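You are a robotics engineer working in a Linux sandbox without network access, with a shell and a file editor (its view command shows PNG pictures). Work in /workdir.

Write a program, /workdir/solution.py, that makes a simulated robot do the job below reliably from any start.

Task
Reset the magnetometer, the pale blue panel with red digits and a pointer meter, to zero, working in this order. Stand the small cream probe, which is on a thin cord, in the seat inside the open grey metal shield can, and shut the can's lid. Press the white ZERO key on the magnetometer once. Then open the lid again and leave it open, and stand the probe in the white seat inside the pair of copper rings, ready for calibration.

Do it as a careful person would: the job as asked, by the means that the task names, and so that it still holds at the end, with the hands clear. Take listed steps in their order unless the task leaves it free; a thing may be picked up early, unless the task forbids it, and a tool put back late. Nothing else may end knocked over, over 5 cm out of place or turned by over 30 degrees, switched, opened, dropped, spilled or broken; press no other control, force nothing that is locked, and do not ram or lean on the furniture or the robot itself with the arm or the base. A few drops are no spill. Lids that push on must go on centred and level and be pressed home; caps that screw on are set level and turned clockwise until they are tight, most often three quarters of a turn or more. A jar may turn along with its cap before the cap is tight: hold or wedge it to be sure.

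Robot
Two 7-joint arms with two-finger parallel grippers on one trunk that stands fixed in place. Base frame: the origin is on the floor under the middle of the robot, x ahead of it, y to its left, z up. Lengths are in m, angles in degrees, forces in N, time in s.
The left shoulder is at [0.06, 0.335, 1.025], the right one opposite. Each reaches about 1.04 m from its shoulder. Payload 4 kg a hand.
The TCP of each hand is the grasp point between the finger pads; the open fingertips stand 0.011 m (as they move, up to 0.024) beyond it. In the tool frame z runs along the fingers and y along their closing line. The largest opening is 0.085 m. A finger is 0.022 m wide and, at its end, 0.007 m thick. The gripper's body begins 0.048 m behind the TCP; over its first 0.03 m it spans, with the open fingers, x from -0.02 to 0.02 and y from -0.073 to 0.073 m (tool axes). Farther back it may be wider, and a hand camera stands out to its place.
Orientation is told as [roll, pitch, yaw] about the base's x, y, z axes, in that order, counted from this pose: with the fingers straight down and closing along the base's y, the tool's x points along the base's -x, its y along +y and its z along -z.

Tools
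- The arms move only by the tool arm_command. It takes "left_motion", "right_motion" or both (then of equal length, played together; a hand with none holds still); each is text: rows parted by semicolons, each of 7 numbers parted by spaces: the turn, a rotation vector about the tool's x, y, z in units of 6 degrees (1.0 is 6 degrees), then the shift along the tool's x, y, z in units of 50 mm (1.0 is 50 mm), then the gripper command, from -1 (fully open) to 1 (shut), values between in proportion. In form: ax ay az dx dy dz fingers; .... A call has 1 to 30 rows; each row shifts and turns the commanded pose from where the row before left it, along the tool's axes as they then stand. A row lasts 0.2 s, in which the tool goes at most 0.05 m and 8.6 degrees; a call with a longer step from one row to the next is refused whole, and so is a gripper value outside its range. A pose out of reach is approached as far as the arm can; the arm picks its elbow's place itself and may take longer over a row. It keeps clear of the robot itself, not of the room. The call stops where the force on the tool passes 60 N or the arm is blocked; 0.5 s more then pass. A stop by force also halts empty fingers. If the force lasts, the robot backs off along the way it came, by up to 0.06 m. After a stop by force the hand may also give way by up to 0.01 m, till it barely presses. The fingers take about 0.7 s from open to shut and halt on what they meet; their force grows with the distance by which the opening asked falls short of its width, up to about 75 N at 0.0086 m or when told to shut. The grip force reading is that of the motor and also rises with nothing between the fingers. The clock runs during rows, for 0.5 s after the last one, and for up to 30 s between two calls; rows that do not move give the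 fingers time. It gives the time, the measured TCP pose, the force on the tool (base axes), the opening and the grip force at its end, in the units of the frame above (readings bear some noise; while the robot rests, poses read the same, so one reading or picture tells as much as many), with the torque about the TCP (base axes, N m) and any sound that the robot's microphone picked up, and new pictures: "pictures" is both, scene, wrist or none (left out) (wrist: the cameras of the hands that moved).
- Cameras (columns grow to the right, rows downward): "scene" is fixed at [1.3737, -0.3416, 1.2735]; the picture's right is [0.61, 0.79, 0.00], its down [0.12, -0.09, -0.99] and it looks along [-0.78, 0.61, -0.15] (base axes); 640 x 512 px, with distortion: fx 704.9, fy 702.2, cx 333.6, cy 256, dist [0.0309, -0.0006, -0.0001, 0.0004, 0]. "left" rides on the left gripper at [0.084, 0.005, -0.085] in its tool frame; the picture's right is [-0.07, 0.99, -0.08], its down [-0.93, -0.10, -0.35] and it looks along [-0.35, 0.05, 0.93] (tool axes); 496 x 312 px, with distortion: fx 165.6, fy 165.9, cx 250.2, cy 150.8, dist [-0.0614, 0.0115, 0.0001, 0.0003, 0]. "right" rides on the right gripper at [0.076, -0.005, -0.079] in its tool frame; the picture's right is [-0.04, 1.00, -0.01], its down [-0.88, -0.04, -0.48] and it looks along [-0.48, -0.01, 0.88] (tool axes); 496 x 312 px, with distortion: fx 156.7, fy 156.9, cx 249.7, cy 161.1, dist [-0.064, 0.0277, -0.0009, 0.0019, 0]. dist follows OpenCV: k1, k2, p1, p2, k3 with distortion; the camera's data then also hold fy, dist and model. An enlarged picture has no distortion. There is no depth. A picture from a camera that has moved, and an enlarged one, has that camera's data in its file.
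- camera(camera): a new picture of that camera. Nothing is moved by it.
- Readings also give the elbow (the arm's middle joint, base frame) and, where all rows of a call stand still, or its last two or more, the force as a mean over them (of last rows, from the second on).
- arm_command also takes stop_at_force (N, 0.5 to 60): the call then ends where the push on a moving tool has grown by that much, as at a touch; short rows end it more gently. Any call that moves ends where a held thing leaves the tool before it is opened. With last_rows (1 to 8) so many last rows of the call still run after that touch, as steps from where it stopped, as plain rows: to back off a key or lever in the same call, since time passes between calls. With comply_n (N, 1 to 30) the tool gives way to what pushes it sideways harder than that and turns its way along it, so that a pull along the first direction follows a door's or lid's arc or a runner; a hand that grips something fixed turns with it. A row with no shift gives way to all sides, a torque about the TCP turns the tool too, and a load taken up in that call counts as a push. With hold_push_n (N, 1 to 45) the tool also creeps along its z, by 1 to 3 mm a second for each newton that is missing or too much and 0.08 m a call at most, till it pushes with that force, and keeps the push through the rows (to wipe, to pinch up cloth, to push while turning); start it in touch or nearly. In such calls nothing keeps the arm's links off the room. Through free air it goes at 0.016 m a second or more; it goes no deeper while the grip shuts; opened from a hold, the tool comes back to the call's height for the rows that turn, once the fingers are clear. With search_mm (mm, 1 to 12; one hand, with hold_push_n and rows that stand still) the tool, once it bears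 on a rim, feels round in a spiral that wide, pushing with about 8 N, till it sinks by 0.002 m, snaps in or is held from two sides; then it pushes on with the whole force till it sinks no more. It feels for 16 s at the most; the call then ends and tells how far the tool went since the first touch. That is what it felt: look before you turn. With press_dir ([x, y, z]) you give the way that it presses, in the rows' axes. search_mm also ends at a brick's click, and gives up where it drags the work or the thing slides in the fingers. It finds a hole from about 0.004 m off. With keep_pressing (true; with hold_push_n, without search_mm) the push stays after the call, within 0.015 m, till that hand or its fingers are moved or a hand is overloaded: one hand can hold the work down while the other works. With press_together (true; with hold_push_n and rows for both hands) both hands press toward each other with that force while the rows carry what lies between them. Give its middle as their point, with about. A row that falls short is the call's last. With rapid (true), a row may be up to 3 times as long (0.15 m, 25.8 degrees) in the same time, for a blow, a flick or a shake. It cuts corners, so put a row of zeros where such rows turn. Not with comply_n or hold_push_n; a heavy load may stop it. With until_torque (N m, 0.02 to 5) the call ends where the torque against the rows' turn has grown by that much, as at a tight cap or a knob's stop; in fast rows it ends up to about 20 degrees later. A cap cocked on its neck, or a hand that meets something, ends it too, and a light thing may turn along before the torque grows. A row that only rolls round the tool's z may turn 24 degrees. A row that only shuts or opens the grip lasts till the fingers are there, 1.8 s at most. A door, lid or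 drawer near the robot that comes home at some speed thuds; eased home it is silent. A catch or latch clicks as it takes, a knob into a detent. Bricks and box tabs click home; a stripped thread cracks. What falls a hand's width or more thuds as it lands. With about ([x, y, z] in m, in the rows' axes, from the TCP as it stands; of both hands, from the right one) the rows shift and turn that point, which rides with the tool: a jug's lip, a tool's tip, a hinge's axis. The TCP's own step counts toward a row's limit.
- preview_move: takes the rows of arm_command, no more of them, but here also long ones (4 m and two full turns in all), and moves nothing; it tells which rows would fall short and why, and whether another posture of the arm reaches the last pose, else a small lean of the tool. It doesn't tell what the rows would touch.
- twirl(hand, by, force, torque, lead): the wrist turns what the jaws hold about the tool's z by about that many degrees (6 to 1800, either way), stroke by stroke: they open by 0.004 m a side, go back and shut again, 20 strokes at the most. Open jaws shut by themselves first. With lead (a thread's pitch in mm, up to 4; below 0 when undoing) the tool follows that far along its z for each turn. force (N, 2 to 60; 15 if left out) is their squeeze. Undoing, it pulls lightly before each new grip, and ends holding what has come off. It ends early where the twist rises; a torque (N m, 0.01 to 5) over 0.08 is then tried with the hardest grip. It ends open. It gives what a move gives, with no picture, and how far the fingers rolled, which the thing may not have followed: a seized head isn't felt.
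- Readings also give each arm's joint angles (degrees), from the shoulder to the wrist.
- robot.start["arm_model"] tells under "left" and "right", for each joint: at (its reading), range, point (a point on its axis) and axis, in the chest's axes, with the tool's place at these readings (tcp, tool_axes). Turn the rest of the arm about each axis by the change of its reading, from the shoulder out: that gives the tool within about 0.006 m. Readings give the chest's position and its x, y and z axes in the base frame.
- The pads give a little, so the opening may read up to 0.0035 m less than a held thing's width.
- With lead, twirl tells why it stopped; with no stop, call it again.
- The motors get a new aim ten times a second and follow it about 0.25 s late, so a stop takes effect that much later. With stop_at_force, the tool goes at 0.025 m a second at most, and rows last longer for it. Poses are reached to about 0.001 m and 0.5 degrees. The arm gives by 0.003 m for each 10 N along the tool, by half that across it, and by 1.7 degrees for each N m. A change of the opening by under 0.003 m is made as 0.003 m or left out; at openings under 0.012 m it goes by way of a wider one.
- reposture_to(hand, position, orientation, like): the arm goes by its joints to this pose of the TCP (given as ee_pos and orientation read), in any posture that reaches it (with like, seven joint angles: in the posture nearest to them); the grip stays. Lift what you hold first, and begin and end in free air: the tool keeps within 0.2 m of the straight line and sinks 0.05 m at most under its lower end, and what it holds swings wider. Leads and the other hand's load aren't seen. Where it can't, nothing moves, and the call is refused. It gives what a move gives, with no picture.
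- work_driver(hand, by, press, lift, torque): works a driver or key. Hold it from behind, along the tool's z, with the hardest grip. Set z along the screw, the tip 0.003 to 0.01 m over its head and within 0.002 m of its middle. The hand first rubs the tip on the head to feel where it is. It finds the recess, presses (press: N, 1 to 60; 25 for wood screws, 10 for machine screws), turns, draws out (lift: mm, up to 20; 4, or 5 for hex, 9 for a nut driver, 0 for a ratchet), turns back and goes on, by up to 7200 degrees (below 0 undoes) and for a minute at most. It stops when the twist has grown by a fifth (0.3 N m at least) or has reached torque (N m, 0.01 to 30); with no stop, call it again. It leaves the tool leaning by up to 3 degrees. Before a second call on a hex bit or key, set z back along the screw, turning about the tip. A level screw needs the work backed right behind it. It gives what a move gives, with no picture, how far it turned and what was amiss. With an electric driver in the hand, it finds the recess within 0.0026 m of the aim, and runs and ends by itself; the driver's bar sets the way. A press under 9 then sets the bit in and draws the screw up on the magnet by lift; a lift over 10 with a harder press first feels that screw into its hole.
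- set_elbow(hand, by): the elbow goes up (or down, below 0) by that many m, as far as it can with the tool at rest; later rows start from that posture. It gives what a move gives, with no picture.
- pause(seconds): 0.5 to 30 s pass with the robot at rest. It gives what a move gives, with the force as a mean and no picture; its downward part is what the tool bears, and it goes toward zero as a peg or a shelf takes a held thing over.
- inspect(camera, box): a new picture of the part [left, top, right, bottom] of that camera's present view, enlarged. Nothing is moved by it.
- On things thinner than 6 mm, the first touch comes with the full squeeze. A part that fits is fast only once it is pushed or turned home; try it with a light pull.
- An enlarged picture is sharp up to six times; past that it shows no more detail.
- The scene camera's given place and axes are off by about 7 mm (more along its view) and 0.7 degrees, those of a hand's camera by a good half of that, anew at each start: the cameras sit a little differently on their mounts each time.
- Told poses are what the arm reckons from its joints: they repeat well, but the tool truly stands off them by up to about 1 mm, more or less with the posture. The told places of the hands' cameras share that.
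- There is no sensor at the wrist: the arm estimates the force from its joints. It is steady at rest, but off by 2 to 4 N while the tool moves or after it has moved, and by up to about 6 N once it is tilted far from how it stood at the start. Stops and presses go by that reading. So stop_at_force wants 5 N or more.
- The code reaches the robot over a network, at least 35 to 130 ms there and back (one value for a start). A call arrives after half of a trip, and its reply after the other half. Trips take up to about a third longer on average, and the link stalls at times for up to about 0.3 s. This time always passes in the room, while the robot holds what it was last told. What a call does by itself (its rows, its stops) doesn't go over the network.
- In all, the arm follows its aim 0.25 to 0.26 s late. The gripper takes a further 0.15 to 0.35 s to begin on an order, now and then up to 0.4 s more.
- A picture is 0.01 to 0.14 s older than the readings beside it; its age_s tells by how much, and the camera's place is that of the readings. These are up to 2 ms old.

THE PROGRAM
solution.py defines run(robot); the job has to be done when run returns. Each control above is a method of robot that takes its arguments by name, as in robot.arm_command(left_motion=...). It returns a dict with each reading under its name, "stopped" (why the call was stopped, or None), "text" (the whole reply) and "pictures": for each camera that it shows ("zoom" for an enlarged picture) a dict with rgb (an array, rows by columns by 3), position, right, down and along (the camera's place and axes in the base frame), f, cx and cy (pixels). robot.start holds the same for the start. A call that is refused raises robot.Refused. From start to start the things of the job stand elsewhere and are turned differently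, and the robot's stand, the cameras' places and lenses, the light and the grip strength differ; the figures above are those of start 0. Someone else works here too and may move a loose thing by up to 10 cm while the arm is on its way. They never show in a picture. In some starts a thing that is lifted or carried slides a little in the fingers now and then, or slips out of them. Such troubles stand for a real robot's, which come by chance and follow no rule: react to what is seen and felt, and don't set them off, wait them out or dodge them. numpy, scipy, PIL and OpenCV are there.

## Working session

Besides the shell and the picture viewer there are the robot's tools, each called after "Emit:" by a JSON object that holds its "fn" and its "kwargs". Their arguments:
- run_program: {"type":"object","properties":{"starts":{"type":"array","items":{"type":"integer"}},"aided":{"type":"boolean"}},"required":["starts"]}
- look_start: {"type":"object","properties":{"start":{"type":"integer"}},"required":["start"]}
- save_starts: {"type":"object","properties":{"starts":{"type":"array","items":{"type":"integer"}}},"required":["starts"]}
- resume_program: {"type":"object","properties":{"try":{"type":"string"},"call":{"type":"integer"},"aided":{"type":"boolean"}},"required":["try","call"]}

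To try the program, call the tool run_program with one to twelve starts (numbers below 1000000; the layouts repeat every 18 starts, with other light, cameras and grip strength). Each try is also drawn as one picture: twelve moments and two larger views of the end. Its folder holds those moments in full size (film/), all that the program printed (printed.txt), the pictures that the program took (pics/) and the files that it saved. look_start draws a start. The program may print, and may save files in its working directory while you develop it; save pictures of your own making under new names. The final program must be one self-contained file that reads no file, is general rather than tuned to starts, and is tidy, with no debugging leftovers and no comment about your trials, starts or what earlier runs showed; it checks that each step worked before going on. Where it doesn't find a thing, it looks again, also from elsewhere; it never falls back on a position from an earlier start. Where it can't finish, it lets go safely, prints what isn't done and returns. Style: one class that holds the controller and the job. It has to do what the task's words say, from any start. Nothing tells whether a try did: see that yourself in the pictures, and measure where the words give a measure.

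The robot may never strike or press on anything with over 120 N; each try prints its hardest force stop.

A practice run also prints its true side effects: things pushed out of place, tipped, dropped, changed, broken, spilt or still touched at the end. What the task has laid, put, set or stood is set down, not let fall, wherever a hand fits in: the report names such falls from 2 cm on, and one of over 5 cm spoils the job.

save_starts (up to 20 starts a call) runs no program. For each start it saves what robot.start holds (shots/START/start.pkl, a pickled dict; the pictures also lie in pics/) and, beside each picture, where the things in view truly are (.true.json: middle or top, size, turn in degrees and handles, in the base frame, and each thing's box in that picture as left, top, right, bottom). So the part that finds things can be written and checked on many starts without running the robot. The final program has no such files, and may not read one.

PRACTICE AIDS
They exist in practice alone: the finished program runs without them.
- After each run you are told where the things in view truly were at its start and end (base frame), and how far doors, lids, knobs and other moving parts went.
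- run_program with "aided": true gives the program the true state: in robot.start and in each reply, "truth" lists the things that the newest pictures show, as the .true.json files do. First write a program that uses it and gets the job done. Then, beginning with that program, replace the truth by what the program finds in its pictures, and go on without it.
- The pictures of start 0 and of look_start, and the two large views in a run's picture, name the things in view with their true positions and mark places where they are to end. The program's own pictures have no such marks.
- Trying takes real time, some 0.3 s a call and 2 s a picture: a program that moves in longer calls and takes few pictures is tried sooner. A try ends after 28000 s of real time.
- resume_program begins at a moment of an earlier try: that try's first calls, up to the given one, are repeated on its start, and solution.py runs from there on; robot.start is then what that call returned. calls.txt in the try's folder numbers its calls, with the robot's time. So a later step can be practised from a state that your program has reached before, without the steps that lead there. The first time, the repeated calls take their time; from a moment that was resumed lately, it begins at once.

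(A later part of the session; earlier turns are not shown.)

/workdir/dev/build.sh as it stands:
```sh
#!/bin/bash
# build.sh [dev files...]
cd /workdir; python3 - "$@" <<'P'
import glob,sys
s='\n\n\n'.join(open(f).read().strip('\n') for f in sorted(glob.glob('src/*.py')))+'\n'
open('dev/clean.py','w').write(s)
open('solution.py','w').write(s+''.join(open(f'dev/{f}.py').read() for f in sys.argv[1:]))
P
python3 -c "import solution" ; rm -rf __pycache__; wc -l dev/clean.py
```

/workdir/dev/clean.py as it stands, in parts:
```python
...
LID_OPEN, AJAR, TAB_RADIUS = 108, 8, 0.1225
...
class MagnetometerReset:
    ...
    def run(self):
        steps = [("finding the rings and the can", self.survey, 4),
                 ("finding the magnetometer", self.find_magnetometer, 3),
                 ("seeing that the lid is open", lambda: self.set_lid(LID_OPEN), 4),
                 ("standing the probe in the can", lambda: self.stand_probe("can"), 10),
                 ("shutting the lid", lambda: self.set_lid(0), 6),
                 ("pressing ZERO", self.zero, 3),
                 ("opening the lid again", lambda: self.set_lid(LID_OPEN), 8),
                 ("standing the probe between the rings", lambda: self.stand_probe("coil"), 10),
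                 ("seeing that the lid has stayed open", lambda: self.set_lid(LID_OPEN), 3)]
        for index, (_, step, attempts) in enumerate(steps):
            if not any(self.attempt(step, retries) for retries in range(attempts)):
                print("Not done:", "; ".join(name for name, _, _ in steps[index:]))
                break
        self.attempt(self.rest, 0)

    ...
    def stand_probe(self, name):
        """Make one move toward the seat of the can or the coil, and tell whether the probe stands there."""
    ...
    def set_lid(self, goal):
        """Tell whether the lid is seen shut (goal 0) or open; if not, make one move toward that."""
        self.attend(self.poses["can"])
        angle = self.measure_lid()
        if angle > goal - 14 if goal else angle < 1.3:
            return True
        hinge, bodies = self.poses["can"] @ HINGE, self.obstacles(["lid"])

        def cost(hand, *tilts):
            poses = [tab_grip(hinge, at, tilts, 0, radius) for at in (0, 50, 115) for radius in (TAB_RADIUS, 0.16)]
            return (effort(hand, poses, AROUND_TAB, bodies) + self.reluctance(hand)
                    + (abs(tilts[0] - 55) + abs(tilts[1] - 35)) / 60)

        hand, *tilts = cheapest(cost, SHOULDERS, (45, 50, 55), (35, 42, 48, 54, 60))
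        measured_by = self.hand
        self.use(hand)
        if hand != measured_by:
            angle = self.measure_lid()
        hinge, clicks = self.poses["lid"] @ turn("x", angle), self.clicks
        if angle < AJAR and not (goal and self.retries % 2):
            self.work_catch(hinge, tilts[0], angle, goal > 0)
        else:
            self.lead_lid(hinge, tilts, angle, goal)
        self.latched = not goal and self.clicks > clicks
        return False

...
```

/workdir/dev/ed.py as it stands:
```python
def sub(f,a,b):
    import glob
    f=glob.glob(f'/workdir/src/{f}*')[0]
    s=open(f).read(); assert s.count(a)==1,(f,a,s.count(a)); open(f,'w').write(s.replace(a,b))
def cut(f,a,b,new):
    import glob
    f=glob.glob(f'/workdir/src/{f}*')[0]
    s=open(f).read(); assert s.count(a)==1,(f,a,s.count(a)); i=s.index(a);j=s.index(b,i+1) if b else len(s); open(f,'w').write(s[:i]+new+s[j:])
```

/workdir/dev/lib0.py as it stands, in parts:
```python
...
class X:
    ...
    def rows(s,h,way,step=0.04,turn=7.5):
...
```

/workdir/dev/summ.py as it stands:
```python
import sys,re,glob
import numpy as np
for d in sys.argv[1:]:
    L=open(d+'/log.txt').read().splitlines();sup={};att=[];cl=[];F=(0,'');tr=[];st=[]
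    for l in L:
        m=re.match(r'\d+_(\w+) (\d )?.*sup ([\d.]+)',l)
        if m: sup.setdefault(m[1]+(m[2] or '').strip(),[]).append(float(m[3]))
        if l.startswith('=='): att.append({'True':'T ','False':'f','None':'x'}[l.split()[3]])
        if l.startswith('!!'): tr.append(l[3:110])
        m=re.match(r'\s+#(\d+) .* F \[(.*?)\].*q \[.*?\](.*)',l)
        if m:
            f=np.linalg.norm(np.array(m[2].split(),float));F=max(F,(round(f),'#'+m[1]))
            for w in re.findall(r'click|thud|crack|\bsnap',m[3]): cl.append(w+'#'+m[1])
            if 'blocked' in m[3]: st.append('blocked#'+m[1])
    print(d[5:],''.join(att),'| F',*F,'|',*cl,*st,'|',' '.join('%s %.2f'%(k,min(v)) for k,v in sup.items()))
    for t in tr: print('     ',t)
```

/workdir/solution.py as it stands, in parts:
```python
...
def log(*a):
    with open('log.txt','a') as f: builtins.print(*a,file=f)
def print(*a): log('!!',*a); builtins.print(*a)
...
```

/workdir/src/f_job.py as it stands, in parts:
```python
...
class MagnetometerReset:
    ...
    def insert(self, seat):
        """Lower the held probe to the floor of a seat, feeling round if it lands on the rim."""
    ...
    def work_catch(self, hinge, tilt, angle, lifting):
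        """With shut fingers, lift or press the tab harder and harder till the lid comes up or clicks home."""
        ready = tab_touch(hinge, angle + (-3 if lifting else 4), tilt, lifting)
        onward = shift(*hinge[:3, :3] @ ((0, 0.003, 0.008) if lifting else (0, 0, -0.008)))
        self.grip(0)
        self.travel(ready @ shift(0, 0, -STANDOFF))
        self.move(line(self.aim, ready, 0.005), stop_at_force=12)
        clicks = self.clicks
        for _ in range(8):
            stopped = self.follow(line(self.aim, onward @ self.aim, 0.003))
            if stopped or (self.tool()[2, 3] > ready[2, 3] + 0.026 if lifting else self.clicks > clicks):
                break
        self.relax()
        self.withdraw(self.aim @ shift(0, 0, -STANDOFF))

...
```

```bash
cd /workdir && for s in 1015 46; do grep -B1 -E 'w0\.|_LID|!!' runs/037_start$s/log.txt | grep -v 'w8[45]\|^--\|cheap\|_CAN' | cut -c1-200 | sed 's/q \[[^]]*\]//'; done
```

```text
025_LID [-1.8 52.2 60.6] [-109.3   -0.2    0.2] sup 0.75 111.0
040_LID [-1.3 51.8 60.6] [-109.7   -0.1    0.2] sup 0.76 111.0
061_LID [-1.5 51.1 60.9] [-3.2 -0.   0.2] sup 0.71 2.6
   #62 t102 r [ -56.3 -134.3  196.7] F [-3  0 -1] w0.0    2.6
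   #63 t104 r [ -1.3 -90.8 170.6] F [-1  0 -1] w0.0    2.6
   #64 t106 r [ -1.7 -59.8 144.1] F [-4  0 -2] w0.0    2.6
   #65 t107 r [ -1.3 -59.7 138.7] F [-4 -1  3] w0.0    2.5
   #66 t108 r [ -1.3 -60.1 138.3] F [ 0 -5 14] w0.0    2.3
   #67 t109 r [ -1.2 -60.8 137.4] F [ 2 -6 22] w0.0    2.1
   #68 t111 r [ -1.1 -61.1 137. ] F [ 2 -7 33] w0.0    1.9
   #69 t112 r [ -1.1 -61.5 136.5] F [  4 -12  42] w0.0    1.7
   #70 t113 r [ -1.3 -63.2 133.2] F [  7 -16  48] w0.0    click -0.0
   #71 t115 r [ -1.4 -62.3 133.7] F [-2 -2 -1] w0.0    -0.0
   #72 t116 r [ -1.  -94.2 157.7] F [-3 -1  0] w0.0    -0.0
== attempt 1 False t 116.1
   #73 t118 r [-58.  -97.2 233.8] F [-2  0 -1] w0.0    -0.0
077_LID [-1.4 50.9 60.7] [-1.  -0.   0.2] sup 0.77 -0.0
081_LID [-1.6 51.3 60.4] [-0.8 -0.   0.2] sup 0.81 -0.0
   #82 t129 r [ -57.  -116.3  216.3] F [-1  1  1] w0.0    -0.0
   #83 t131 r [  -1.3 -116.   124. ] F [-1  1 -2] w0.0    -0.0
   #84 t133 r [ -0.5 -83.5  98.4] F [-2 -1 -1] w0.0    -0.0
   #85 t134 r [ -1.1 -81.9 105.5] F [-3 -1 -1] w0.0    0.0
   #86 t135 r [ -1.1 -81.8 106. ] F [ -2  -7 -11] w0.0    0.1
   #87 t136 r [ -1.  -81.6 106.2] F [ -3 -12 -21] w0.0    0.1
   #88 t138 r [ -1.1 -81.5 106.7] F [ -6 -13 -29] w0.0    0.2
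   #89 t139 r [ -0.5 -68.7 138.2] F [-2  0 -2] w0.0    17.1
   #90 t140 r [ -0.7 -69.  138.1] F [-2  0 -2] w0.0    17.1
   #91 t141 r [ -0.2 -99.6 163.3] F [-2  0 -1] w0.0    17.1
== attempt 0 False t 140.7
   #92 t142 r [  63.  -134.5  197.8] F [-2 -1  0] w0.0    17.1
096_LID [-1.5 51.1 61.4] [-16.8  -0.    0.2] sup 0.56 17.1
115_LID [-1.4 51.3 61.2] [-108.1   -0.2    0.2] sup 0.71 108.8
019_LID [ 2.2 50.2 62.1] [-107.4   -0.    -0. ] sup 0.78 107.8
035_LID [ 2.2 50.4 62.7] [-107.3   -0.    -0. ] sup 0.78 107.8
056_LID [ 2.3 50.9 62.3] [-3.1  0.   0. ] sup 0.75 2.6
   #57 t96 l [  60.8 -137.2  190.4] F [-1  1  0] w0.0    2.6
   #58 t98 l [  1.5 -94.7 167.9] F [-1  2  0] w0.0    2.6
   #59 t100 l [  2.8 -61.6 144.6] F [0 2 0] w0.0    2.6
   #60 t101 l [  3.  -61.3 138.3] F [0 1 2] w0.0    2.4
   #61 t102 l [  2.9 -61.9 137. ] F [-2 -1 10] w0.0    1.9
   #62 t104 l [  3.2 -63.7 133.6] F [-2 -4 16] w0.0    click -0.0
   #63 t105 l [  3.3 -63.9 133.7] F [1 2 0] w0.0    -0.0
   #64 t106 l [  3.1 -97.6 156.1] F [-2  0  1] w0.0    -0.0
== attempt 1 False t 106.1
   #65 t108 l [ 61.1 -80.3 225.5] F [0 2 1] w0.0    -0.0
069_LID [ 2.1 51.1 62. ] [-1.  0.  0.] sup 0.78 -0.0
073_LID [ 2.  51.2 62.2] [-0.8  0.  -0. ] sup 0.86 -0.0
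   #74 t119 l [  61.4 -120.5  211.7] F [0 2 0] w0.0    -0.0
   #75 t121 l [   2.4 -116.8  122.5] F [-1  2  2] w0.0    -0.0
   #76 t123 l [  2.2 -84.7  97.9] F [0 1 1] w0.0    -0.0
   #77 t125 l [  2.6 -82.3 105.1] F [-1  1 -1] w0.0    0.0
   #78 t126 l [  2.7 -82.1 106. ] F [-2 -6 -8] w0.0    0.2
   #79 t127 l [  2.2 -75.5 121.3] F [-1  1 -1] w0.0    7.9
   #80 t128 l [  2.9 -72.8 130.4] F [ 0  0 -2] w0.0    12.1
   #81 t129 l [  4.1 -72.6 130.6] F [ 0  0 -1] w0.0    12.1
   #82 t130 l [   2.9 -105.1  154. ] F [-1  2 -1] w0.0    12.3
== attempt 0 False t 130.1
   #83 t132 l [  62.  -138.2  190.2] F [-1  2  2] w0.0    12.3
087_LID [ 2.2 51.  62.7] [-12.3   0.    0. ] sup 0.71 12.3
106_LID [ 1.9 51.4 62.9] [-107.    -0.    -0.1] sup 0.77 107.8
```

```bash
cd /workdir && python3 - <<'P'
import sys; sys.path.insert(0,'dev')
from ed import *
sub('f','if lifting else (0, 0, -0.008)','if lifting else (0, -0.001, -0.008)')
P
dev/build.sh wrap
```

```text
1343 dev/clean.py
```

Emit:
{"fn": "run_program", "kwargs": {"starts": [1017,1018,1019,1020,1021,1022,1023,1024,1025,1026,1027,1028], "aided": true}}

```text
start 1017: the program ran to its end; ended at 388 s after 244 calls; force stops 0; side effects: none; picture: runs/038_start1017/film.png
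truly, at the start (base frame, m): fluxgate probe middle [0.833, -0.23, 0.912], turned -87.0 degrees; shield can lid middle [0.849, -0.012, 1.006], turned to 115.0 degrees (shut 0.0, open 115.0); magnetometer zero key middle [0.959, 0.031, 0.979], slid to -0.0 (shut 0.0, open 0.002); calibration coil seat top [0.702, 0.234, 0.934], turned -87.0 degrees
truly, at the end (base frame, m): fluxgate probe middle [0.701, 0.232, 0.979], turned -89.0 degrees; shield can lid middle [0.844, -0.012, 1.012], turned to 107.5 degrees (shut 0.0, open 115.0); magnetometer zero key middle [0.959, 0.031, 0.979], slid to -0.0 (shut 0.0, open 0.002); calibration coil seat top [0.702, 0.234, 0.934], turned -87.0 degrees
truly, parts that move: shield can lid turns from 0 (shut) to 115 (open) degrees: 115 at the start, -0 to 115 on the way, 107.5 at the end; magnetometer zero key slides from 0 (shut) to 2 (open) mm: -0 at the start, -0 to -0 on the way, -0 at the end; lead castle lid turns from 0 (shut) to 105 (open) degrees: -0 at the start, -0 to -0 on the way, -0 at the end; radiation counter count key slides from 0 (shut) to 2 (open) mm: -0 at the start, -0 to -0 on the way, -0 at the end; radiation counter volts dial turns from -75 (shut) to 75 (open) degrees: -75 at the start, -75 to -75 on the way, -75 at the end; magnetometer scale key slides from 0 (shut) to 2 (open) mm: -0 at the start, -0 to -0 on the way, -0 at the end; magnetometer coil dial turns from -75 (shut) to 75 (open) degrees: -75 at the start, -75 to -75 on the way, -75 at the end; radiation counter power switch turns from -7 (shut) to 7 (open) degrees: -7 at the start, -7 to -7 on the way, -7 at the end
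Trouble: the probe slipped

start 1018: the program ran to its end; ended at 291 s after 192 calls; force stops 0; side effects: none; picture: runs/038_start1018/film.png
truly, at the start (base frame, m): fluxgate probe middle [0.813, -0.159, 0.903], turned -83.0 degrees; shield can seat top [0.708, 0.04, 0.9], turned -83.0 degrees; shield can lid middle [0.808, 0.059, 1.003], turned to 107.8 degrees (shut 0.0, open 115.0); magnetometer zero key middle [0.918, 0.111, 0.97], slid to -0.0 (shut 0.0, open 0.002); calibration coil seat top [0.648, 0.295, 0.925], turned -83.0 degrees
truly, at the end (base frame, m): fluxgate probe middle [0.647, 0.293, 0.97], turned -86.0 degrees; shield can seat top [0.708, 0.04, 0.9], turned -83.0 degrees; shield can lid middle [0.808, 0.059, 1.003], turned to 108.0 degrees (shut 0.0, open 115.0); magnetometer zero key middle [0.918, 0.111, 0.97], slid to -0.0 (shut 0.0, open 0.002); calibration coil seat top [0.648, 0.295, 0.925], turned -83.0 degrees; probe cord middle [0.729, 0.07, 0.987]
truly, parts that move: shield can lid turns from 0 (shut) to 115 (open) degrees: 107.8 at the start, -0 to 108.2 on the way, 108 at the end; magnetometer zero key slides from 0 (shut) to 2 (open) mm: -0 at the start, -0 to -0 on the way, -0 at the end; lead castle lid turns from 0 (shut) to 105 (open) degrees: -0 at the start, -0 to -0 on the way, -0 at the end; radiation counter count key slides from 0 (shut) to 2 (open) mm: -0 at the start, -0 to -0 on the way, -0 at the end; radiation counter volts dial turns from -75 (shut) to 75 (open) degrees: -75 at the start, -75 to -75 on the way, -75 at the end; magnetometer scale key slides from 0 (shut) to 2 (open) mm: -0 at the start, -0 to -0 on the way, -0 at the end; magnetometer coil dial turns from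 -75 (shut) to 75 (open) degrees: -75 at the start, -75 to -75 on the way, -75 at the end; radiation counter power switch turns from -7 (shut) to 7 (open) degrees: -7 at the start, -7 to -7 on the way, -7 at the end

start 1019: the program ran to its end; ended at 459 s after 289 calls; force stops 0; side effects: none; picture: runs/038_start1019/film.png
truly, at the start (base frame, m): fluxgate probe middle [0.79, -0.24, 0.909], turned -87.0 degrees; shield can lid middle [0.798, -0.022, 1.01], turned to 106.8 degrees (shut 0.0, open 115.0); magnetometer zero key middle [0.912, 0.022, 0.976], slid to -0.0 (shut 0.0, open 0.002); calibration coil seat top [0.653, 0.222, 0.931], turned -87.0 degrees
truly, at the end (base frame, m): fluxgate probe middle [0.652, 0.221, 0.976], turned -89.0 degrees; shield can seat top [0.698, -0.035, 0.906], turned -87.0 degrees; shield can lid middle [0.798, -0.022, 1.009], turned to 107.9 degrees (shut 0.0, open 115.0); magnetometer zero key middle [0.912, 0.022, 0.976], slid to -0.0 (shut 0.0, open 0.002); calibration coil seat top [0.653, 0.222, 0.931], turned -87.0 degrees; alloy absorber middle [0.624, -0.704, 0.902], turned 178.0 degrees; lead absorber middle [0.623, -0.743, 0.902], turned 178.0 degrees; lead castle lid middle [0.705, -0.516, 0.968], turned to -0.0 degrees (shut 0.0, open 105.0)
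truly, parts that move: shield can lid turns from 0 (shut) to 115 (open) degrees: 106.8 at the start, -0 to 108.1 on the way, 107.9 at the end; magnetometer zero key slides from 0 (shut) to 2 (open) mm: -0 at the start, -0 to -0 on the way, -0 at the end; radiation counter count key slides from 0 (shut) to 2 (open) mm: -0 at the start, -0 to -0 on the way, -0 at the end; radiation counter volts dial turns from -75 (shut) to 75 (open) degrees: -75 at the start, -75 to -75 on the way, -75 at the end; magnetometer scale key slides from 0 (shut) to 2 (open) mm: -0 at the start, -0 to -0 on the way, -0 at the end; magnetometer coil dial turns from -75 (shut) to 75 (open) degrees: -75 at the start, -75 to -75 on the way, -75 at the end; radiation counter power switch turns from -7 (shut) to 7 (open) degrees: -7 at the start, -7 to -7 on the way, -7 at the end; magnetometer power switch turns from -7 (shut) to 7 (open) degrees: 7 at the start, 7 to 7 on the way, 7 at the end
Trouble: the probe slipped
Trouble: the probe slipped
Trouble: the probe slipped

start 1020: the program ran to its end; ended at 267 s after 182 calls; force stops 0; side effects: none; picture: runs/038_start1020/film.png
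truly, at the start (base frame, m): fluxgate probe middle [0.71, 0.463, 0.906], turned -39.0 degrees; shield can seat top [0.497, 0.534, 0.903], turned -39.0 degrees; shield can lid middle [0.553, 0.614, 1.011], turned to 102.7 degrees (shut 0.0, open 115.0); magnetometer zero key middle [0.6, 0.73, 0.973], slid to -0.0 (shut 0.0, open 0.002); calibration coil seat top [0.277, 0.676, 0.928], turned -39.0 degrees; radiation counter volts dial middle [0.548, 0.762, 1.194], turned to -75.0 degrees (shut -75.0, open 75.0); radiation counter count key middle [0.646, 0.692, 1.184], slid to -0.0 (shut 0.0, open 0.002); radiation counter power switch middle [0.467, 0.836, 1.185], turned to -7.0 degrees (shut -7.0, open 7.0)
truly, at the end (base frame, m): fluxgate probe middle [0.278, 0.675, 0.973], turned -41.0 degrees; shield can seat top [0.497, 0.534, 0.903], turned -39.0 degrees; shield can lid middle [0.555, 0.616, 1.007], turned to 107.2 degrees (shut 0.0, open 115.0); magnetometer zero key middle [0.6, 0.73, 0.973], slid to -0.0 (shut 0.0, open 0.002); calibration coil seat top [0.277, 0.676, 0.928], turned -39.0 degrees; probe cord middle [0.492, 0.571, 0.992]; radiation counter count key middle [0.646, 0.692, 1.184], slid to -0.0 (shut 0.0, open 0.002); radiation counter volts dial middle [0.548, 0.762, 1.194], turned to -75.0 degrees (shut -75.0, open 75.0)
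truly, parts that move: shield can lid turns from 0 (shut) to 115 (open) degrees: 102.7 at the start, -0 to 107.6 on the way, 107.2 at the end; magnetometer zero key slides from 0 (shut) to 2 (open) mm: -0 at the start, -0 to -0 on the way, -0 at the end; radiation counter volts dial turns from -75 (shut) to 75 (open) degrees: -75 at the start, -75 to -75 on the way, -75 at the end; radiation counter count key slides from 0 (shut) to 2 (open) mm: -0 at the start, -0 to -0 on the way, -0 at the end; radiation counter power switch turns from -7 (shut) to 7 (open) degrees: -7 at the start, -7 to -7 on the way, -7 at the end; magnetometer scale key slides from 0 (shut) to 2 (open) mm: -0 at the start, -0 to -0 on the way, -0 at the end; magnetometer coil dial turns from -75 (shut) to 75 (open) degrees: -75 at the start, -75 to -75 on the way, -75 at the end; magnetometer power switch turns from -7 (shut) to 7 (open) degrees: 7 at the start, 7 to 7 on the way, 7 at the end

start 1021: the program ran to its end; ended at 259 s after 181 calls; force stops 0; side effects: none; picture: runs/038_start1021/film.png
truly, at the start (base frame, m): fluxgate probe middle [0.715, 0.412, 0.912], turned -43.0 degrees; shield can seat top [0.507, 0.496, 0.909], turned -43.0 degrees; shield can lid middle [0.573, 0.579, 1.006], turned to 115.0 degrees (shut 0.0, open 115.0); magnetometer zero key middle [0.621, 0.686, 0.979], slid to -0.0 (shut 0.0, open 0.002); calibration coil seat top [0.295, 0.65, 0.934], turned -43.0 degrees; radiation counter volts dial middle [0.571, 0.721, 1.2], turned to -75.0 degrees (shut -75.0, open 75.0); radiation counter power switch middle [0.494, 0.799, 1.19], turned to -7.0 degrees (shut -7.0, open 7.0); radiation counter count key middle [0.665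, 0.645, 1.19], slid to -0.0 (shut 0.0, open 0.002); magnetometer coil dial middle [0.549, 0.741, 0.989], turned to -75.0 degrees (shut -75.0, open 75.0)
truly, at the end (base frame, m): fluxgate probe middle [0.295, 0.65, 0.979], turned -45.0 degrees; shield can seat top [0.507, 0.496, 0.909], turned -43.0 degrees; shield can lid middle [0.57, 0.575, 1.012], turned to 108.1 degrees (shut 0.0, open 115.0); magnetometer zero key middle [0.621, 0.686, 0.979], slid to -0.0 (shut 0.0, open 0.002); calibration coil seat top [0.295, 0.65, 0.934], turned -43.0 degrees; probe cord middle [0.503, 0.533, 0.998]; radiation counter count key middle [0.665, 0.645, 1.19], slid to -0.0 (shut 0.0, open 0.002); radiation counter volts dial middle [0.571, 0.721, 1.2], turned to -75.0 degrees (shut -75.0, open 75.0); magnetometer scale key middle [0.665, 0.645, 0.979], slid to -0.0 (shut 0.0, open 0.002)
truly, parts that move: shield can lid turns from 0 (shut) to 115 (open) degrees: 115 at the start, -0 to 115 on the way, 108.1 at the end; magnetometer zero key slides from 0 (shut) to 2 (open) mm: -0 at the start, -0 to -0 on the way, -0 at the end; radiation counter volts dial turns from -75 (shut) to 75 (open) degrees: -75 at the start, -75 to -75 on the way, -75 at the end; radiation counter power switch turns from -7 (shut) to 7 (open) degrees: -7 at the start, -7 to -7 on the way, -7 at the end; radiation counter count key slides from 0 (shut) to 2 (open) mm: -0 at the start, -0 to -0 on the way, -0 at the end; magnetometer coil dial turns from -75 (shut) to 75 (open) degrees: -75 at the start, -75 to -75 on the way, -75 at the end; magnetometer scale key slides from 0 (shut) to 2 (open) mm: -0 at the start, -0 to -0 on the way, -0 at the end; magnetometer power switch turns from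 -7 (shut) to 7 (open) degrees: 7 at the start, 7 to 7 on the way, 7 at the end

start 1022: the program ran to its end; ended at 283 s after 182 calls; force stops 0; side effects: none; picture: runs/038_start1022/film.png
truly, at the start (base frame, m): fluxgate probe middle [0.733, 0.338, 0.912], turned -48.0 degrees; shield can seat top [0.533, 0.441, 0.909], turned -48.0 degrees; shield can lid middle [0.602, 0.512, 1.014], turned to 105.3 degrees (shut 0.0, open 115.0); magnetometer zero key middle [0.665, 0.619, 0.979], slid to -0.0 (shut 0.0, open 0.002); calibration coil seat top [0.337, 0.614, 0.934], turned -48.0 degrees; radiation counter volts dial middle [0.619, 0.659, 1.2], turned to -75.0 degrees (shut -75.0, open 75.0); radiation counter power switch middle [0.55, 0.744, 1.19], turned to -7.0 degrees (shut -7.0, open 7.0); radiation counter count key middle [0.705, 0.575, 1.19], slid to -0.0 (shut 0.0, open 0.002); magnetometer coil dial middle [0.599, 0.681, 0.989], turned to -75.0 degrees (shut -75.0, open 75.0); magnetometer power switch middle [0.543, 0.752, 0.979], turned to 7.0 degrees (shut -7.0, open 7.0)
truly, at the end (base frame, m): fluxgate probe middle [0.337, 0.613, 0.979], turned -50.0 degrees; shield can seat top [0.533, 0.441, 0.909], turned -48.0 degrees; shield can lid middle [0.605, 0.514, 1.011], turned to 109.3 degrees (shut 0.0, open 115.0); magnetometer zero key middle [0.665, 0.619, 0.979], slid to -0.0 (shut 0.0, open 0.002); calibration coil seat top [0.337, 0.614, 0.934], turned -48.0 degrees; probe cord middle [0.533, 0.478, 0.998]; radiation counter count key middle [0.705, 0.575, 1.19], slid to -0.0 (shut 0.0, open 0.002); radiation counter volts dial middle [0.619, 0.659, 1.2], turned to -75.0 degrees (shut -75.0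, open 75.0); magnetometer scale key middle [0.705, 0.575, 0.979], slid to -0.0 (shut 0.0, open 0.002); magnetometer coil dial middle [0.599, 0.681, 0.989], turned to -75.0 degrees (shut -75.0, open 75.0)
truly, parts that move: shield can lid turns from 0 (shut) to 115 (open) degrees: 105.3 at the start, 0 to 109.4 on the way, 109.3 at the end; magnetometer zero key slides from 0 (shut) to 2 (open) mm: -0 at the start, -0 to -0 on the way, -0 at the end; radiation counter volts dial turns from -75 (shut) to 75 (open) degrees: -75 at the start, -75 to -75 on the way, -75 at the end; radiation counter power switch turns from -7 (shut) to 7 (open) degrees: -7 at the start, -7 to -7 on the way, -7 at the end; radiation counter count key slides from 0 (shut) to 2 (open) mm: -0 at the start, -0 to -0 on the way, -0 at the end; magnetometer coil dial turns from -75 (shut) to 75 (open) degrees: -75 at the start, -75 to -75 on the way, -75 at the end; magnetometer power switch turns from -7 (shut) to 7 (open) degrees: 7 at the start, 7 to 7 on the way, 7 at the end; magnetometer scale key slides from 0 (shut) to 2 (open) mm: -0 at the start, -0 to -0 on the way, -0 at the end

start 1023: the program ran to its end; ended at 256 s after 180 calls; force stops 0; side effects: none; picture: runs/038_start1023/film.png
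truly, at the start (base frame, m): fluxgate probe middle [0.711, 0.43, 0.903], turned -42.0 degrees; shield can seat top [0.502, 0.512, 0.9], turned -42.0 degrees; shield can lid middle [0.563, 0.59, 1.007], turned to 104.1 degrees (shut 0.0, open 115.0); magnetometer zero key middle [0.615, 0.703, 0.97], slid to -0.0 (shut 0.0, open 0.002); calibration coil seat top [0.29, 0.665, 0.925], turned -42.0 degrees; radiation counter volts dial middle [0.565, 0.738, 1.192], turned to -75.0 degrees (shut -75.0, open 75.0); radiation counter count key middle [0.659, 0.663, 1.182], slid to -0.0 (shut 0.0, open 0.002); radiation counter power switch middle [0.487, 0.816, 1.182], turned to -7.0 degrees (shut -7.0, open 7.0); magnetometer coil dial middle [0.543, 0.758, 0.98], turned to -75.0 degrees (shut -75.0, open 75.0)
truly, at the end (base frame, m): fluxgate probe middle [0.29, 0.663, 0.97], turned -43.0 degrees; shield can seat top [0.502, 0.512, 0.9], turned -42.0 degrees; shield can lid middle [0.565, 0.593, 1.002], turned to 109.3 degrees (shut 0.0, open 115.0); magnetometer zero key middle [0.615, 0.703, 0.97], slid to -0.0 (shut 0.0, open 0.002); calibration coil seat top [0.29, 0.665, 0.925], turned -42.0 degrees; probe cord middle [0.498, 0.549, 0.988]; radiation counter count key middle [0.659, 0.663, 1.182], slid to -0.0 (shut 0.0, open 0.002); radiation counter volts dial middle [0.565, 0.738, 1.192], turned to -75.0 degrees (shut -75.0, open 75.0)
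truly, parts that move: shield can lid turns from 0 (shut) to 115 (open) degrees: 104.1 at the start, -0 to 109.3 on the way, 109.3 at the end; magnetometer zero key slides from 0 (shut) to 2 (open) mm: -0 at the start, -0 to -0 on the way, -0 at the end; radiation counter volts dial turns from -75 (shut) to 75 (open) degrees: -75 at the start, -75 to -75 on the way, -75 at the end; radiation counter count key slides from 0 (shut) to 2 (open) mm: -0 at the start, -0 to -0 on the way, -0 at the end; radiation counter power switch turns from -7 (shut) to 7 (open) degrees: -7 at the start, -7 to -7 on the way, -7 at the end; magnetometer coil dial turns from -75 (shut) to 75 (open) degrees: -75 at the start, -75 to -75 on the way, -75 at the end; magnetometer scale key slides from 0 (shut) to 2 (open) mm: -0 at the start, -0 to -0 on the way, -0 at the end; magnetometer power switch turns from -7 (shut) to 7 (open) degrees: 7 at the start, 7 to 7 on the way, 7 at the end

start 1024: the program ran to its end; ended at 288 s after 185 calls; force stops 0; side effects: none; picture: runs/038_start1024/film.png
truly, at the start (base frame, m): fluxgate probe middle [0.682, 0.46, 0.897], turned -38.0 degrees; shield can seat top [0.467, 0.527, 0.894], turned -38.0 degrees; shield can lid middle [0.527, 0.614, 0.991], turned to 115.0 degrees (shut 0.0, open 115.0); magnetometer zero key middle [0.566, 0.725, 0.964], slid to -0.0 (shut 0.0, open 0.002); calibration coil seat top [0.244, 0.664, 0.919], turned -38.0 degrees; radiation counter volts dial middle [0.514, 0.756, 1.185], turned to -75.0 degrees (shut -75.0, open 75.0); radiation counter count key middle [0.613, 0.688, 1.175], slid to -0.0 (shut 0.0, open 0.002); magnetometer coil dial middle [0.49, 0.775, 0.974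], turned to -75.0 degrees (shut -75.0, open 75.0)
truly, at the end (base frame, m): fluxgate probe middle [0.246, 0.663, 0.964], turned -40.0 degrees; shield can seat top [0.467, 0.527, 0.894], turned -38.0 degrees; shield can lid middle [0.525, 0.612, 0.995], turned to 110.7 degrees (shut 0.0, open 115.0); magnetometer zero key middle [0.566, 0.725, 0.964], slid to -0.0 (shut 0.0, open 0.002); calibration coil seat top [0.244, 0.664, 0.919], turned -38.0 degrees; probe cord middle [0.46, 0.563, 0.982]; radiation counter count key middle [0.613, 0.688, 1.175], slid to -0.0 (shut 0.0, open 0.002); radiation counter volts dial middle [0.514, 0.756, 1.185], turned to -75.0 degrees (shut -75.0, open 75.0)
truly, parts that move: shield can lid turns from 0 (shut) to 115 (open) degrees: 115 at the start, -0 to 115 on the way, 110.7 at the end; magnetometer zero key slides from 0 (shut) to 2 (open) mm: -0 at the start, -0 to -0 on the way, -0 at the end; radiation counter volts dial turns from -75 (shut) to 75 (open) degrees: -75 at the start, -75 to -75 on the way, -75 at the end; radiation counter count key slides from 0 (shut) to 2 (open) mm: -0 at the start, -0 to -0 on the way, -0 at the end; magnetometer coil dial turns from -75 (shut) to 75 (open) degrees: -75 at the start, -75 to -75 on the way, -75 at the end; magnetometer scale key slides from 0 (shut) to 2 (open) mm: -0 at the start, -0 to -0 on the way, -0 at the end; magnetometer power switch turns from -7 (shut) to 7 (open) degrees: 7 at the start, 7 to 7 on the way, 7 at the end; ionosonde power switch turns from -7 (shut) to 7 (open) degrees: -7 at the start, -7 to -7 on the way, -7 at the end

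start 1025: the program ran to its end; ended at 261 s after 180 calls; force stops 0; side effects: none; picture: runs/038_start1025/film.png
truly, at the start (base frame, m): fluxgate probe middle [0.44, -0.699, 0.909], turned -132.0 degrees; shield can seat top [0.522, -0.489, 0.906], turned -132.0 degrees; shield can lid middle [0.599, -0.549, 1.013], turned to 103.2 degrees (shut 0.0, open 115.0); magnetometer zero key middle [0.713, -0.602, 0.976], slid to -0.0 (shut 0.0, open 0.002); calibration coil seat top [0.674, -0.276, 0.931], turned -132.0 degrees; radiation counter count key middle [0.673, -0.646, 1.187], slid to -0.0 (shut 0.0, open 0.002); radiation counter volts dial middle [0.747, -0.552, 1.197], turned to -75.0 degrees (shut -75.0, open 75.0)
truly, at the end (base frame, m): fluxgate probe middle [0.672, -0.277, 0.976], turned -134.0 degrees; shield can seat top [0.522, -0.489, 0.906], turned -132.0 degrees; shield can lid middle [0.603, -0.553, 1.007], turned to 110.1 degrees (shut 0.0, open 115.0); magnetometer zero key middle [0.713, -0.602, 0.976], slid to -0.0 (shut 0.0, open 0.002); calibration coil seat top [0.674, -0.276, 0.931], turned -132.0 degrees; probe cord middle [0.559, -0.486, 0.993]; radiation counter volts dial middle [0.747, -0.552, 1.197], turned to -75.0 degrees (shut -75.0, open 75.0); radiation counter count key middle [0.673, -0.646, 1.187], slid to -0.0 (shut 0.0, open 0.002); radiation counter power switch middle [0.825, -0.474, 1.187], turned to -7.0 degrees (shut -7.0, open 7.0); magnetometer coil dial middle [0.768, -0.529, 0.986], turned to -75.0 degrees (shut -75.0, open 75.0); magnetometer scale key middle [0.673, -0.646, 0.976], slid to -0.0 (shut 0.0, open 0.002)
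truly, parts that move: shield can lid turns from 0 (shut) to 115 (open) degrees: 103.2 at the start, -0 to 110.1 on the way, 110.1 at the end; magnetometer zero key slides from 0 (shut) to 2 (open) mm: -0 at the start, -0 to -0 on the way, -0 at the end; radiation counter count key slides from 0 (shut) to 2 (open) mm: -0 at the start, -0 to -0 on the way, -0 at the end; radiation counter volts dial turns from -75 (shut) to 75 (open) degrees: -75 at the start, -75 to -75 on the way, -75 at the end; radiation counter power switch turns from -7 (shut) to 7 (open) degrees: -7 at the start, -7 to -7 on the way, -7 at the end; magnetometer coil dial turns from -75 (shut) to 75 (open) degrees: -75 at the start, -75 to -75 on the way, -75 at the end; magnetometer scale key slides from 0 (shut) to 2 (open) mm: -0 at the start, -0 to -0 on the way, -0 at the end; magnetometer power switch turns from -7 (shut) to 7 (open) degrees: 7 at the start, 7 to 7 on the way, 7 at the end

start 1026: the program ran to its end; ended at 278 s after 182 calls; force stops 0; side effects: none; picture: runs/038_start1026/film.png
truly, at the start (base frame, m): fluxgate probe middle [0.723, 0.449, 0.902], turned -40.0 degrees; shield can seat top [0.511, 0.522, 0.899], turned -40.0 degrees; shield can lid middle [0.571, 0.606, 0.999], turned to 111.7 degrees (shut 0.0, open 115.0); magnetometer zero key middle [0.615, 0.718, 0.969], slid to -0.0 (shut 0.0, open 0.002); calibration coil seat top [0.292, 0.665, 0.924], turned -40.0 degrees; radiation counter volts dial middle [0.564, 0.75, 1.19], turned to -75.0 degrees (shut -75.0, open 75.0); radiation counter count key middle [0.661, 0.679, 1.18], slid to -0.0 (shut 0.0, open 0.002); magnetometer coil dial middle [0.541, 0.769, 0.979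], turned to -75.0 degrees (shut -75.0, open 75.0)
truly, at the end (base frame, m): fluxgate probe middle [0.293, 0.664, 0.969], turned -42.0 degrees; shield can seat top [0.511, 0.522, 0.899], turned -40.0 degrees; shield can lid middle [0.569, 0.603, 1.003], turned to 106.3 degrees (shut 0.0, open 115.0); magnetometer zero key middle [0.615, 0.718, 0.969], slid to -0.0 (shut 0.0, open 0.002); calibration coil seat top [0.292, 0.665, 0.924], turned -40.0 degrees; probe cord middle [0.504, 0.558, 0.987]; radiation counter count key middle [0.661, 0.679, 1.18], slid to -0.0 (shut 0.0, open 0.002); radiation counter volts dial middle [0.564, 0.75, 1.19], turned to -75.0 degrees (shut -75.0, open 75.0)
truly, parts that move: shield can lid turns from 0 (shut) to 115 (open) degrees: 111.7 at the start, -0 to 111.8 on the way, 106.3 at the end; magnetometer zero key slides from 0 (shut) to 2 (open) mm: -0 at the start, -0 to -0 on the way, -0 at the end; radiation counter volts dial turns from -75 (shut) to 75 (open) degrees: -75 at the start, -75 to -75 on the way, -75 at the end; radiation counter count key slides from 0 (shut) to 2 (open) mm: -0 at the start, -0 to -0 on the way, -0 at the end; magnetometer coil dial turns from -75 (shut) to 75 (open) degrees: -75 at the start, -75 to -75 on the way, -75 at the end; magnetometer scale key slides from 0 (shut) to 2 (open) mm: -0 at the start, -0 to -0 on the way, -0 at the end; magnetometer power switch turns from -7 (shut) to 7 (open) degrees: 7 at the start, 7 to 7 on the way, 7 at the end; lead castle lid turns from 0 (shut) to 105 (open) degrees: -0 at the start, -0 to -0 on the way, -0 at the end

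start 1027: the program ran to its end; ended at 281 s after 197 calls; force stops 0; side effects: none; picture: runs/038_start1027/film.png
truly, at the start (base frame, m): fluxgate probe middle [0.729, 0.433, 0.897], turned -42.0 degrees; shield can seat top [0.52, 0.515, 0.894], turned -42.0 degrees; shield can lid middle [0.581, 0.594, 0.999], turned to 106.0 degrees (shut 0.0, open 115.0); magnetometer zero key middle [0.632, 0.706, 0.964], slid to -0.0 (shut 0.0, open 0.002); calibration coil seat top [0.307, 0.667, 0.919], turned -42.0 degrees
truly, at the end (base frame, m): fluxgate probe middle [0.308, 0.665, 0.964], turned -43.0 degrees; shield can seat top [0.52, 0.515, 0.894], turned -42.0 degrees; shield can lid middle [0.582, 0.595, 0.996], turned to 108.9 degrees (shut 0.0, open 115.0); magnetometer zero key middle [0.632, 0.706, 0.964], slid to -0.0 (shut 0.0, open 0.002); calibration coil seat top [0.307, 0.667, 0.919], turned -42.0 degrees; probe cord middle [0.514, 0.55, 0.982]; radiation counter count key middle [0.676, 0.666, 1.175], slid to -0.0 (shut 0.0, open 0.002); radiation counter volts dial middle [0.582, 0.74, 1.185], turned to -75.0 degrees (shut -75.0, open 75.0)
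truly, parts that move: shield can lid turns from 0 (shut) to 115 (open) degrees: 106 at the start, -0 to 109 on the way, 108.9 at the end; magnetometer zero key slides from 0 (shut) to 2 (open) mm: -0 at the start, -0 to -0 on the way, -0 at the end; radiation counter count key slides from 0 (shut) to 2 (open) mm: -0 at the start, -0 to -0 on the way, -0 at the end; radiation counter volts dial turns from -75 (shut) to 75 (open) degrees: -75 at the start, -75 to -75 on the way, -75 at the end; magnetometer scale key slides from 0 (shut) to 2 (open) mm: -0 at the start, -0 to -0 on the way, -0 at the end; magnetometer coil dial turns from -75 (shut) to 75 (open) degrees: -75 at the start, -75 to -75 on the way, -75 at the end; radiation counter power switch turns from -7 (shut) to 7 (open) degrees: -7 at the start, -7 to -7 on the way, -7 at the end; ionosonde power switch turns from -7 (shut) to 7 (open) degrees: -7 at the start, -7 to -7 on the way, -7 at the end

start 1028: the program ran to its end; ended at 301 s after 196 calls; force stops 0; side effects: none; picture: runs/038_start1028/film.png
truly, at the start (base frame, m): fluxgate probe middle [0.777, 0.306, 0.903], turned -50.0 degrees; shield can seat top [0.581, 0.416, 0.9], turned -50.0 degrees; shield can lid middle [0.655, 0.487, 1.001], turned to 110.3 degrees (shut 0.0, open 115.0); magnetometer zero key middle [0.719, 0.589, 0.97], slid to -0.0 (shut 0.0, open 0.002); calibration coil seat top [0.392, 0.596, 0.925], turned -50.0 degrees; radiation counter volts dial middle [0.674, 0.63, 1.192], turned to -75.0 degrees (shut -75.0, open 75.0)
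truly, at the end (base frame, m): fluxgate probe middle [0.392, 0.593, 0.97], turned -52.0 degrees; shield can seat top [0.581, 0.416, 0.9], turned -50.0 degrees; shield can lid middle [0.655, 0.486, 1.003], turned to 109.1 degrees (shut 0.0, open 115.0); magnetometer zero key middle [0.719, 0.589, 0.97], slid to -0.0 (shut 0.0, open 0.002); calibration coil seat top [0.392, 0.596, 0.925], turned -50.0 degrees; probe cord middle [0.582, 0.452, 0.988]; radiation counter volts dial middle [0.674, 0.63, 1.192], turned to -75.0 degrees (shut -75.0, open 75.0); radiation counter count key middle [0.757, 0.543, 1.182], slid to -0.0 (shut 0.0, open 0.002); magnetometer coil dial middle [0.655, 0.653, 0.98], turned to -75.0 degrees (shut -75.0, open 75.0); magnetometer scale key middle [0.757, 0.543, 0.97], slid to -0.0 (shut 0.0, open 0.002)
truly, parts that move: shield can lid turns from 0 (shut) to 115 (open) degrees: 110.3 at the start, -0 to 110.4 on the way, 109.1 at the end; magnetometer zero key slides from 0 (shut) to 2 (open) mm: -0 at the start, -0 to -0 on the way, -0 at the end; radiation counter volts dial turns from -75 (shut) to 75 (open) degrees: -75 at the start, -75 to -75 on the way, -75 at the end; radiation counter count key slides from 0 (shut) to 2 (open) mm: -0 at the start, -0 to -0 on the way, -0 at the end; magnetometer coil dial turns from -75 (shut) to 75 (open) degrees: -75 at the start, -75 to -75 on the way, -75 at the end; magnetometer scale key slides from 0 (shut) to 2 (open) mm: -0 at the start, -0 to -0 on the way, -0 at the end; magnetometer power switch turns from -7 (shut) to 7 (open) degrees: 7 at the start, 7 to 7 on the way, 7 at the end; ionosonde power switch turns from -7 (shut) to 7 (open) degrees: -7 at the start, -7 to -7 on the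 way, -7 at the end
```

```bash
cd /workdir && python3 dev/summ.py runs/038_*
```

```text
038_start1017 T T T T ffT T ffT xT T x | F 24 #109 | click#109 click#128 | pads1 0.95 COIL2 0.76 CAN2 0.69 LID 0.68 CAN1 0.79 WINDOW2 0.94 loc2 0.94 loc1 0.96 PROBE2 0.90 KEYS2 0.92 COIL1 0.81
      Trouble: the probe slipped
038_start1018 T T T T fT T ffT T T x | F 16 #99 | click#99 click#117 | pads1 0.95 COIL2 0.73 CAN2 0.78 LID 0.68 CAN1 0.76 WINDOW2 0.65 loc2 0.92 loc1 0.99 PROBE2 0.88 KEYS2 0.89 COIL1 0.76
038_start1019 T T T xxxT fT T ffT T T x | F 16 #186 | click#186 click#206 | pads1 0.95 COIL2 0.73 CAN2 0.73 LID 0.61 CAN1 0.79 WINDOW2 0.91 loc2 0.93 loc1 0.97 PROBE2 0.87 KEYS2 0.92 COIL1 0.87
      Trouble: the probe slipped
      Trouble: the probe slipped
      Trouble: the probe slipped
038_start1020 T T T T fT T ffT T T x | F 15 #87 | click#88 click#105 | pads1 0.95 COIL2 0.75 CAN2 0.78 LID 0.70 CAN1 0.86 WINDOW2 0.73 loc2 0.90 loc1 0.99 PROBE2 0.79 KEYS2 0.90 COIL1 0.84
038_start1021 T T T T fT T ffT T T x | F 13 #88 | click#90 click#106 | pads1 0.97 COIL2 0.66 CAN2 0.73 LID 0.58 CAN1 0.90 WINDOW2 0.72 loc2 0.96 loc1 0.95 PROBE2 0.88 KEYS2 0.88 COIL1 0.90
038_start1022 T T T T fT T ffT T T x | F 6 #89 | click#89 click#107 | pads1 0.97 COIL2 0.75 CAN2 0.74 LID 0.63 CAN1 0.83 WINDOW2 0.69 loc2 0.93 loc1 0.99 PROBE2 0.76 KEYS2 0.86 COIL1 0.73
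038_start1023 T T T T fT T ffT T T x | F 16 #123 | click#87 click#105 | pads1 0.97 COIL2 0.64 CAN2 0.56 LID 0.64 CAN1 0.91 WINDOW2 0.84 loc2 0.96 loc1 0.97 PROBE2 0.90 KEYS2 0.84 COIL1 0.85
038_start1024 T T T T fT T ffT T T x | F 18 #88 | click#88 click#106 | pads1 0.97 COIL2 0.78 CAN2 0.68 LID 0.72 CAN1 0.72 WINDOW2 0.72 loc2 0.91 loc1 0.97 PROBE2 0.80 KEYS2 0.88 COIL1 0.74
038_start1025 T T T T fT T ffT T T x | F 14 #87 | click#87 click#105 | pads1 0.97 COIL2 0.74 CAN2 0.77 LID 0.67 CAN1 0.68 WINDOW2 0.78 loc2 0.90 loc1 0.99 PROBE2 0.84 KEYS2 0.88 COIL1 0.69
038_start1026 T T T T fT T ffT T T x | F 13 #89 | click#89 click#107 | pads1 0.96 COIL2 0.75 CAN2 0.70 LID 0.64 CAN1 0.81 WINDOW2 0.73 loc2 0.92 loc1 0.93 PROBE2 0.84 KEYS2 0.91 COIL1 0.71
038_start1027 T T T T fT T ffT T T x | F 14 #89 | click#89 click#107 | pads1 0.95 COIL2 0.62 CAN2 0.76 LID 0.66 CAN1 0.78 WINDOW2 0.69 loc2 0.93 loc1 0.97 PROBE2 0.83 KEYS2 0.87 COIL1 0.79
038_start1028 T T T T ffT T ffT T T x | F 31 #104 | click#104 click#121 | pads1 0.97 COIL2 0.77 CAN2 0.76 LID 0.62 CAN1 0.76 WINDOW2 0.95 loc2 0.95 loc1 0.94 PROBE2 0.85 KEYS2 0.91 COIL1 0.80
```

```bash
cd /workdir && ls runs | tail -3 && wc -l solution.py dev/clean.py && python3 - <<'P'
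import glob,re,collections
c=collections.Counter();rows=[]
for d in sorted(glob.glob('runs/0[1-3]*')):
    try:L=open(d+'/log.txt').read().split('\n')
    except: continue
    k=[i for i,l in enumerate(L) if '_KEYS' in l]
    if not k: continue
    seg=L[k[0]:k[0]+16]
    hit=[l for l in seg if 'click' in l]
    c[(len(k),len(hit),bool(hit and 'force' in hit[0]))]+=1
    if len(k)!=1 or len(hit)!=1: rows.append(d)
print('(looks at keys, clicks, stopped by force):',dict(c),rows)
P
N=14 python3 dev/story.py runs/038_start1017 runs/038_start1019 | cut -c1-150
```

```text
038_start1026
038_start1027
038_start1028
  1413 solution.py
  1343 dev/clean.py
  2756 total
(looks at keys, clicks, stopped by force): {(1, 1, False): 54} []
--- 038_start1017
DROP  the probe slipped
!the probe slipped
found [2 1 45] [0 0 0] T[0 1 45]t0
plan l q0 [0 , -16, 99] t38 -> [-259 -29 25] [0 0 0]
OK
OK
--- 038_start1019
DROP  the probe slipped
!the probe slipped
found [210 82 3] [0 0 0] T[209 82 3]t0
plan r q0 [0 , -13, 101] t30 -> [0 0 0] [0 0 0]
DROP  the probe slipped
!the probe slipped
found [210 82 3] [0 0 0] T[209 82 3]t0
plan r q0 [0 , -16, 99] t38 -> [0 0 0] [0 0 0]
DROP  the probe slipped
!the probe slipped
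found [208 80 3] [0 0 0] T[208 80 3]t0
plan r q0 [0 , -13, 101] t30 -> [0 0 0] [0 0 0]
OK
OK
```

View /workdir/runs/038_start1019/film.png

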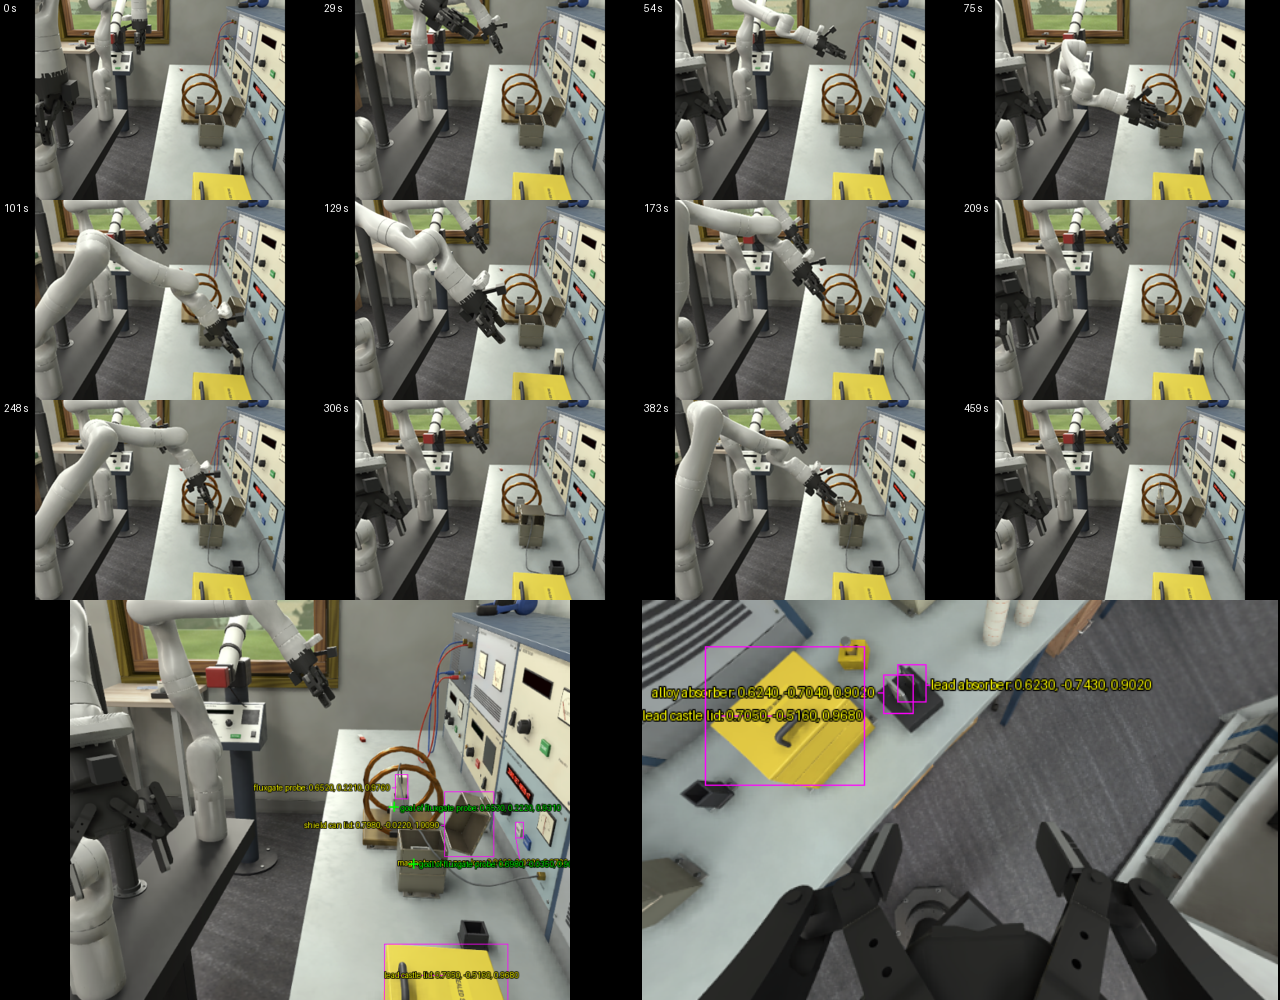

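```bash
cd /workdir && python3 - <<'P'
import sys; sys.path.insert(0,'dev')
from ed import *
sub('f','''        if angle < AJAR and not (goal and self.retries % 2):
''','''        if angle < AJAR and not (goal and self.retries % 2):  # to open it, lifting and pinching take turns
''')
sub('f','''lambda: self.set_lid(LID_OPEN), 4)''','''lambda: self.set_lid(LID_OPEN), 6)''')
sub('f','''lambda: self.set_lid(LID_OPEN), 3)''','''lambda: self.set_lid(LID_OPEN), 4)''')
sub('f','''self.stand_probe("can"), 10)''','''self.stand_probe("can"), 12)''')
sub('f','''self.stand_probe("coil"), 10)''','''self.stand_probe("coil"), 12)''')
P
dev/build.sh; awk 'length>120{print FILENAME": "FNR": "length}' solution.py; cmp solution.py dev/clean.py && echo clean; grep -n 'truth\|open(\|pickle\|imwrite\|print(' solution.py
```

```text
1343 dev/clean.py
clean
757:                print("Not done:", "; ".join(name for name, _, _ in steps[index:]))
768:                print("Trouble:", trouble)
```

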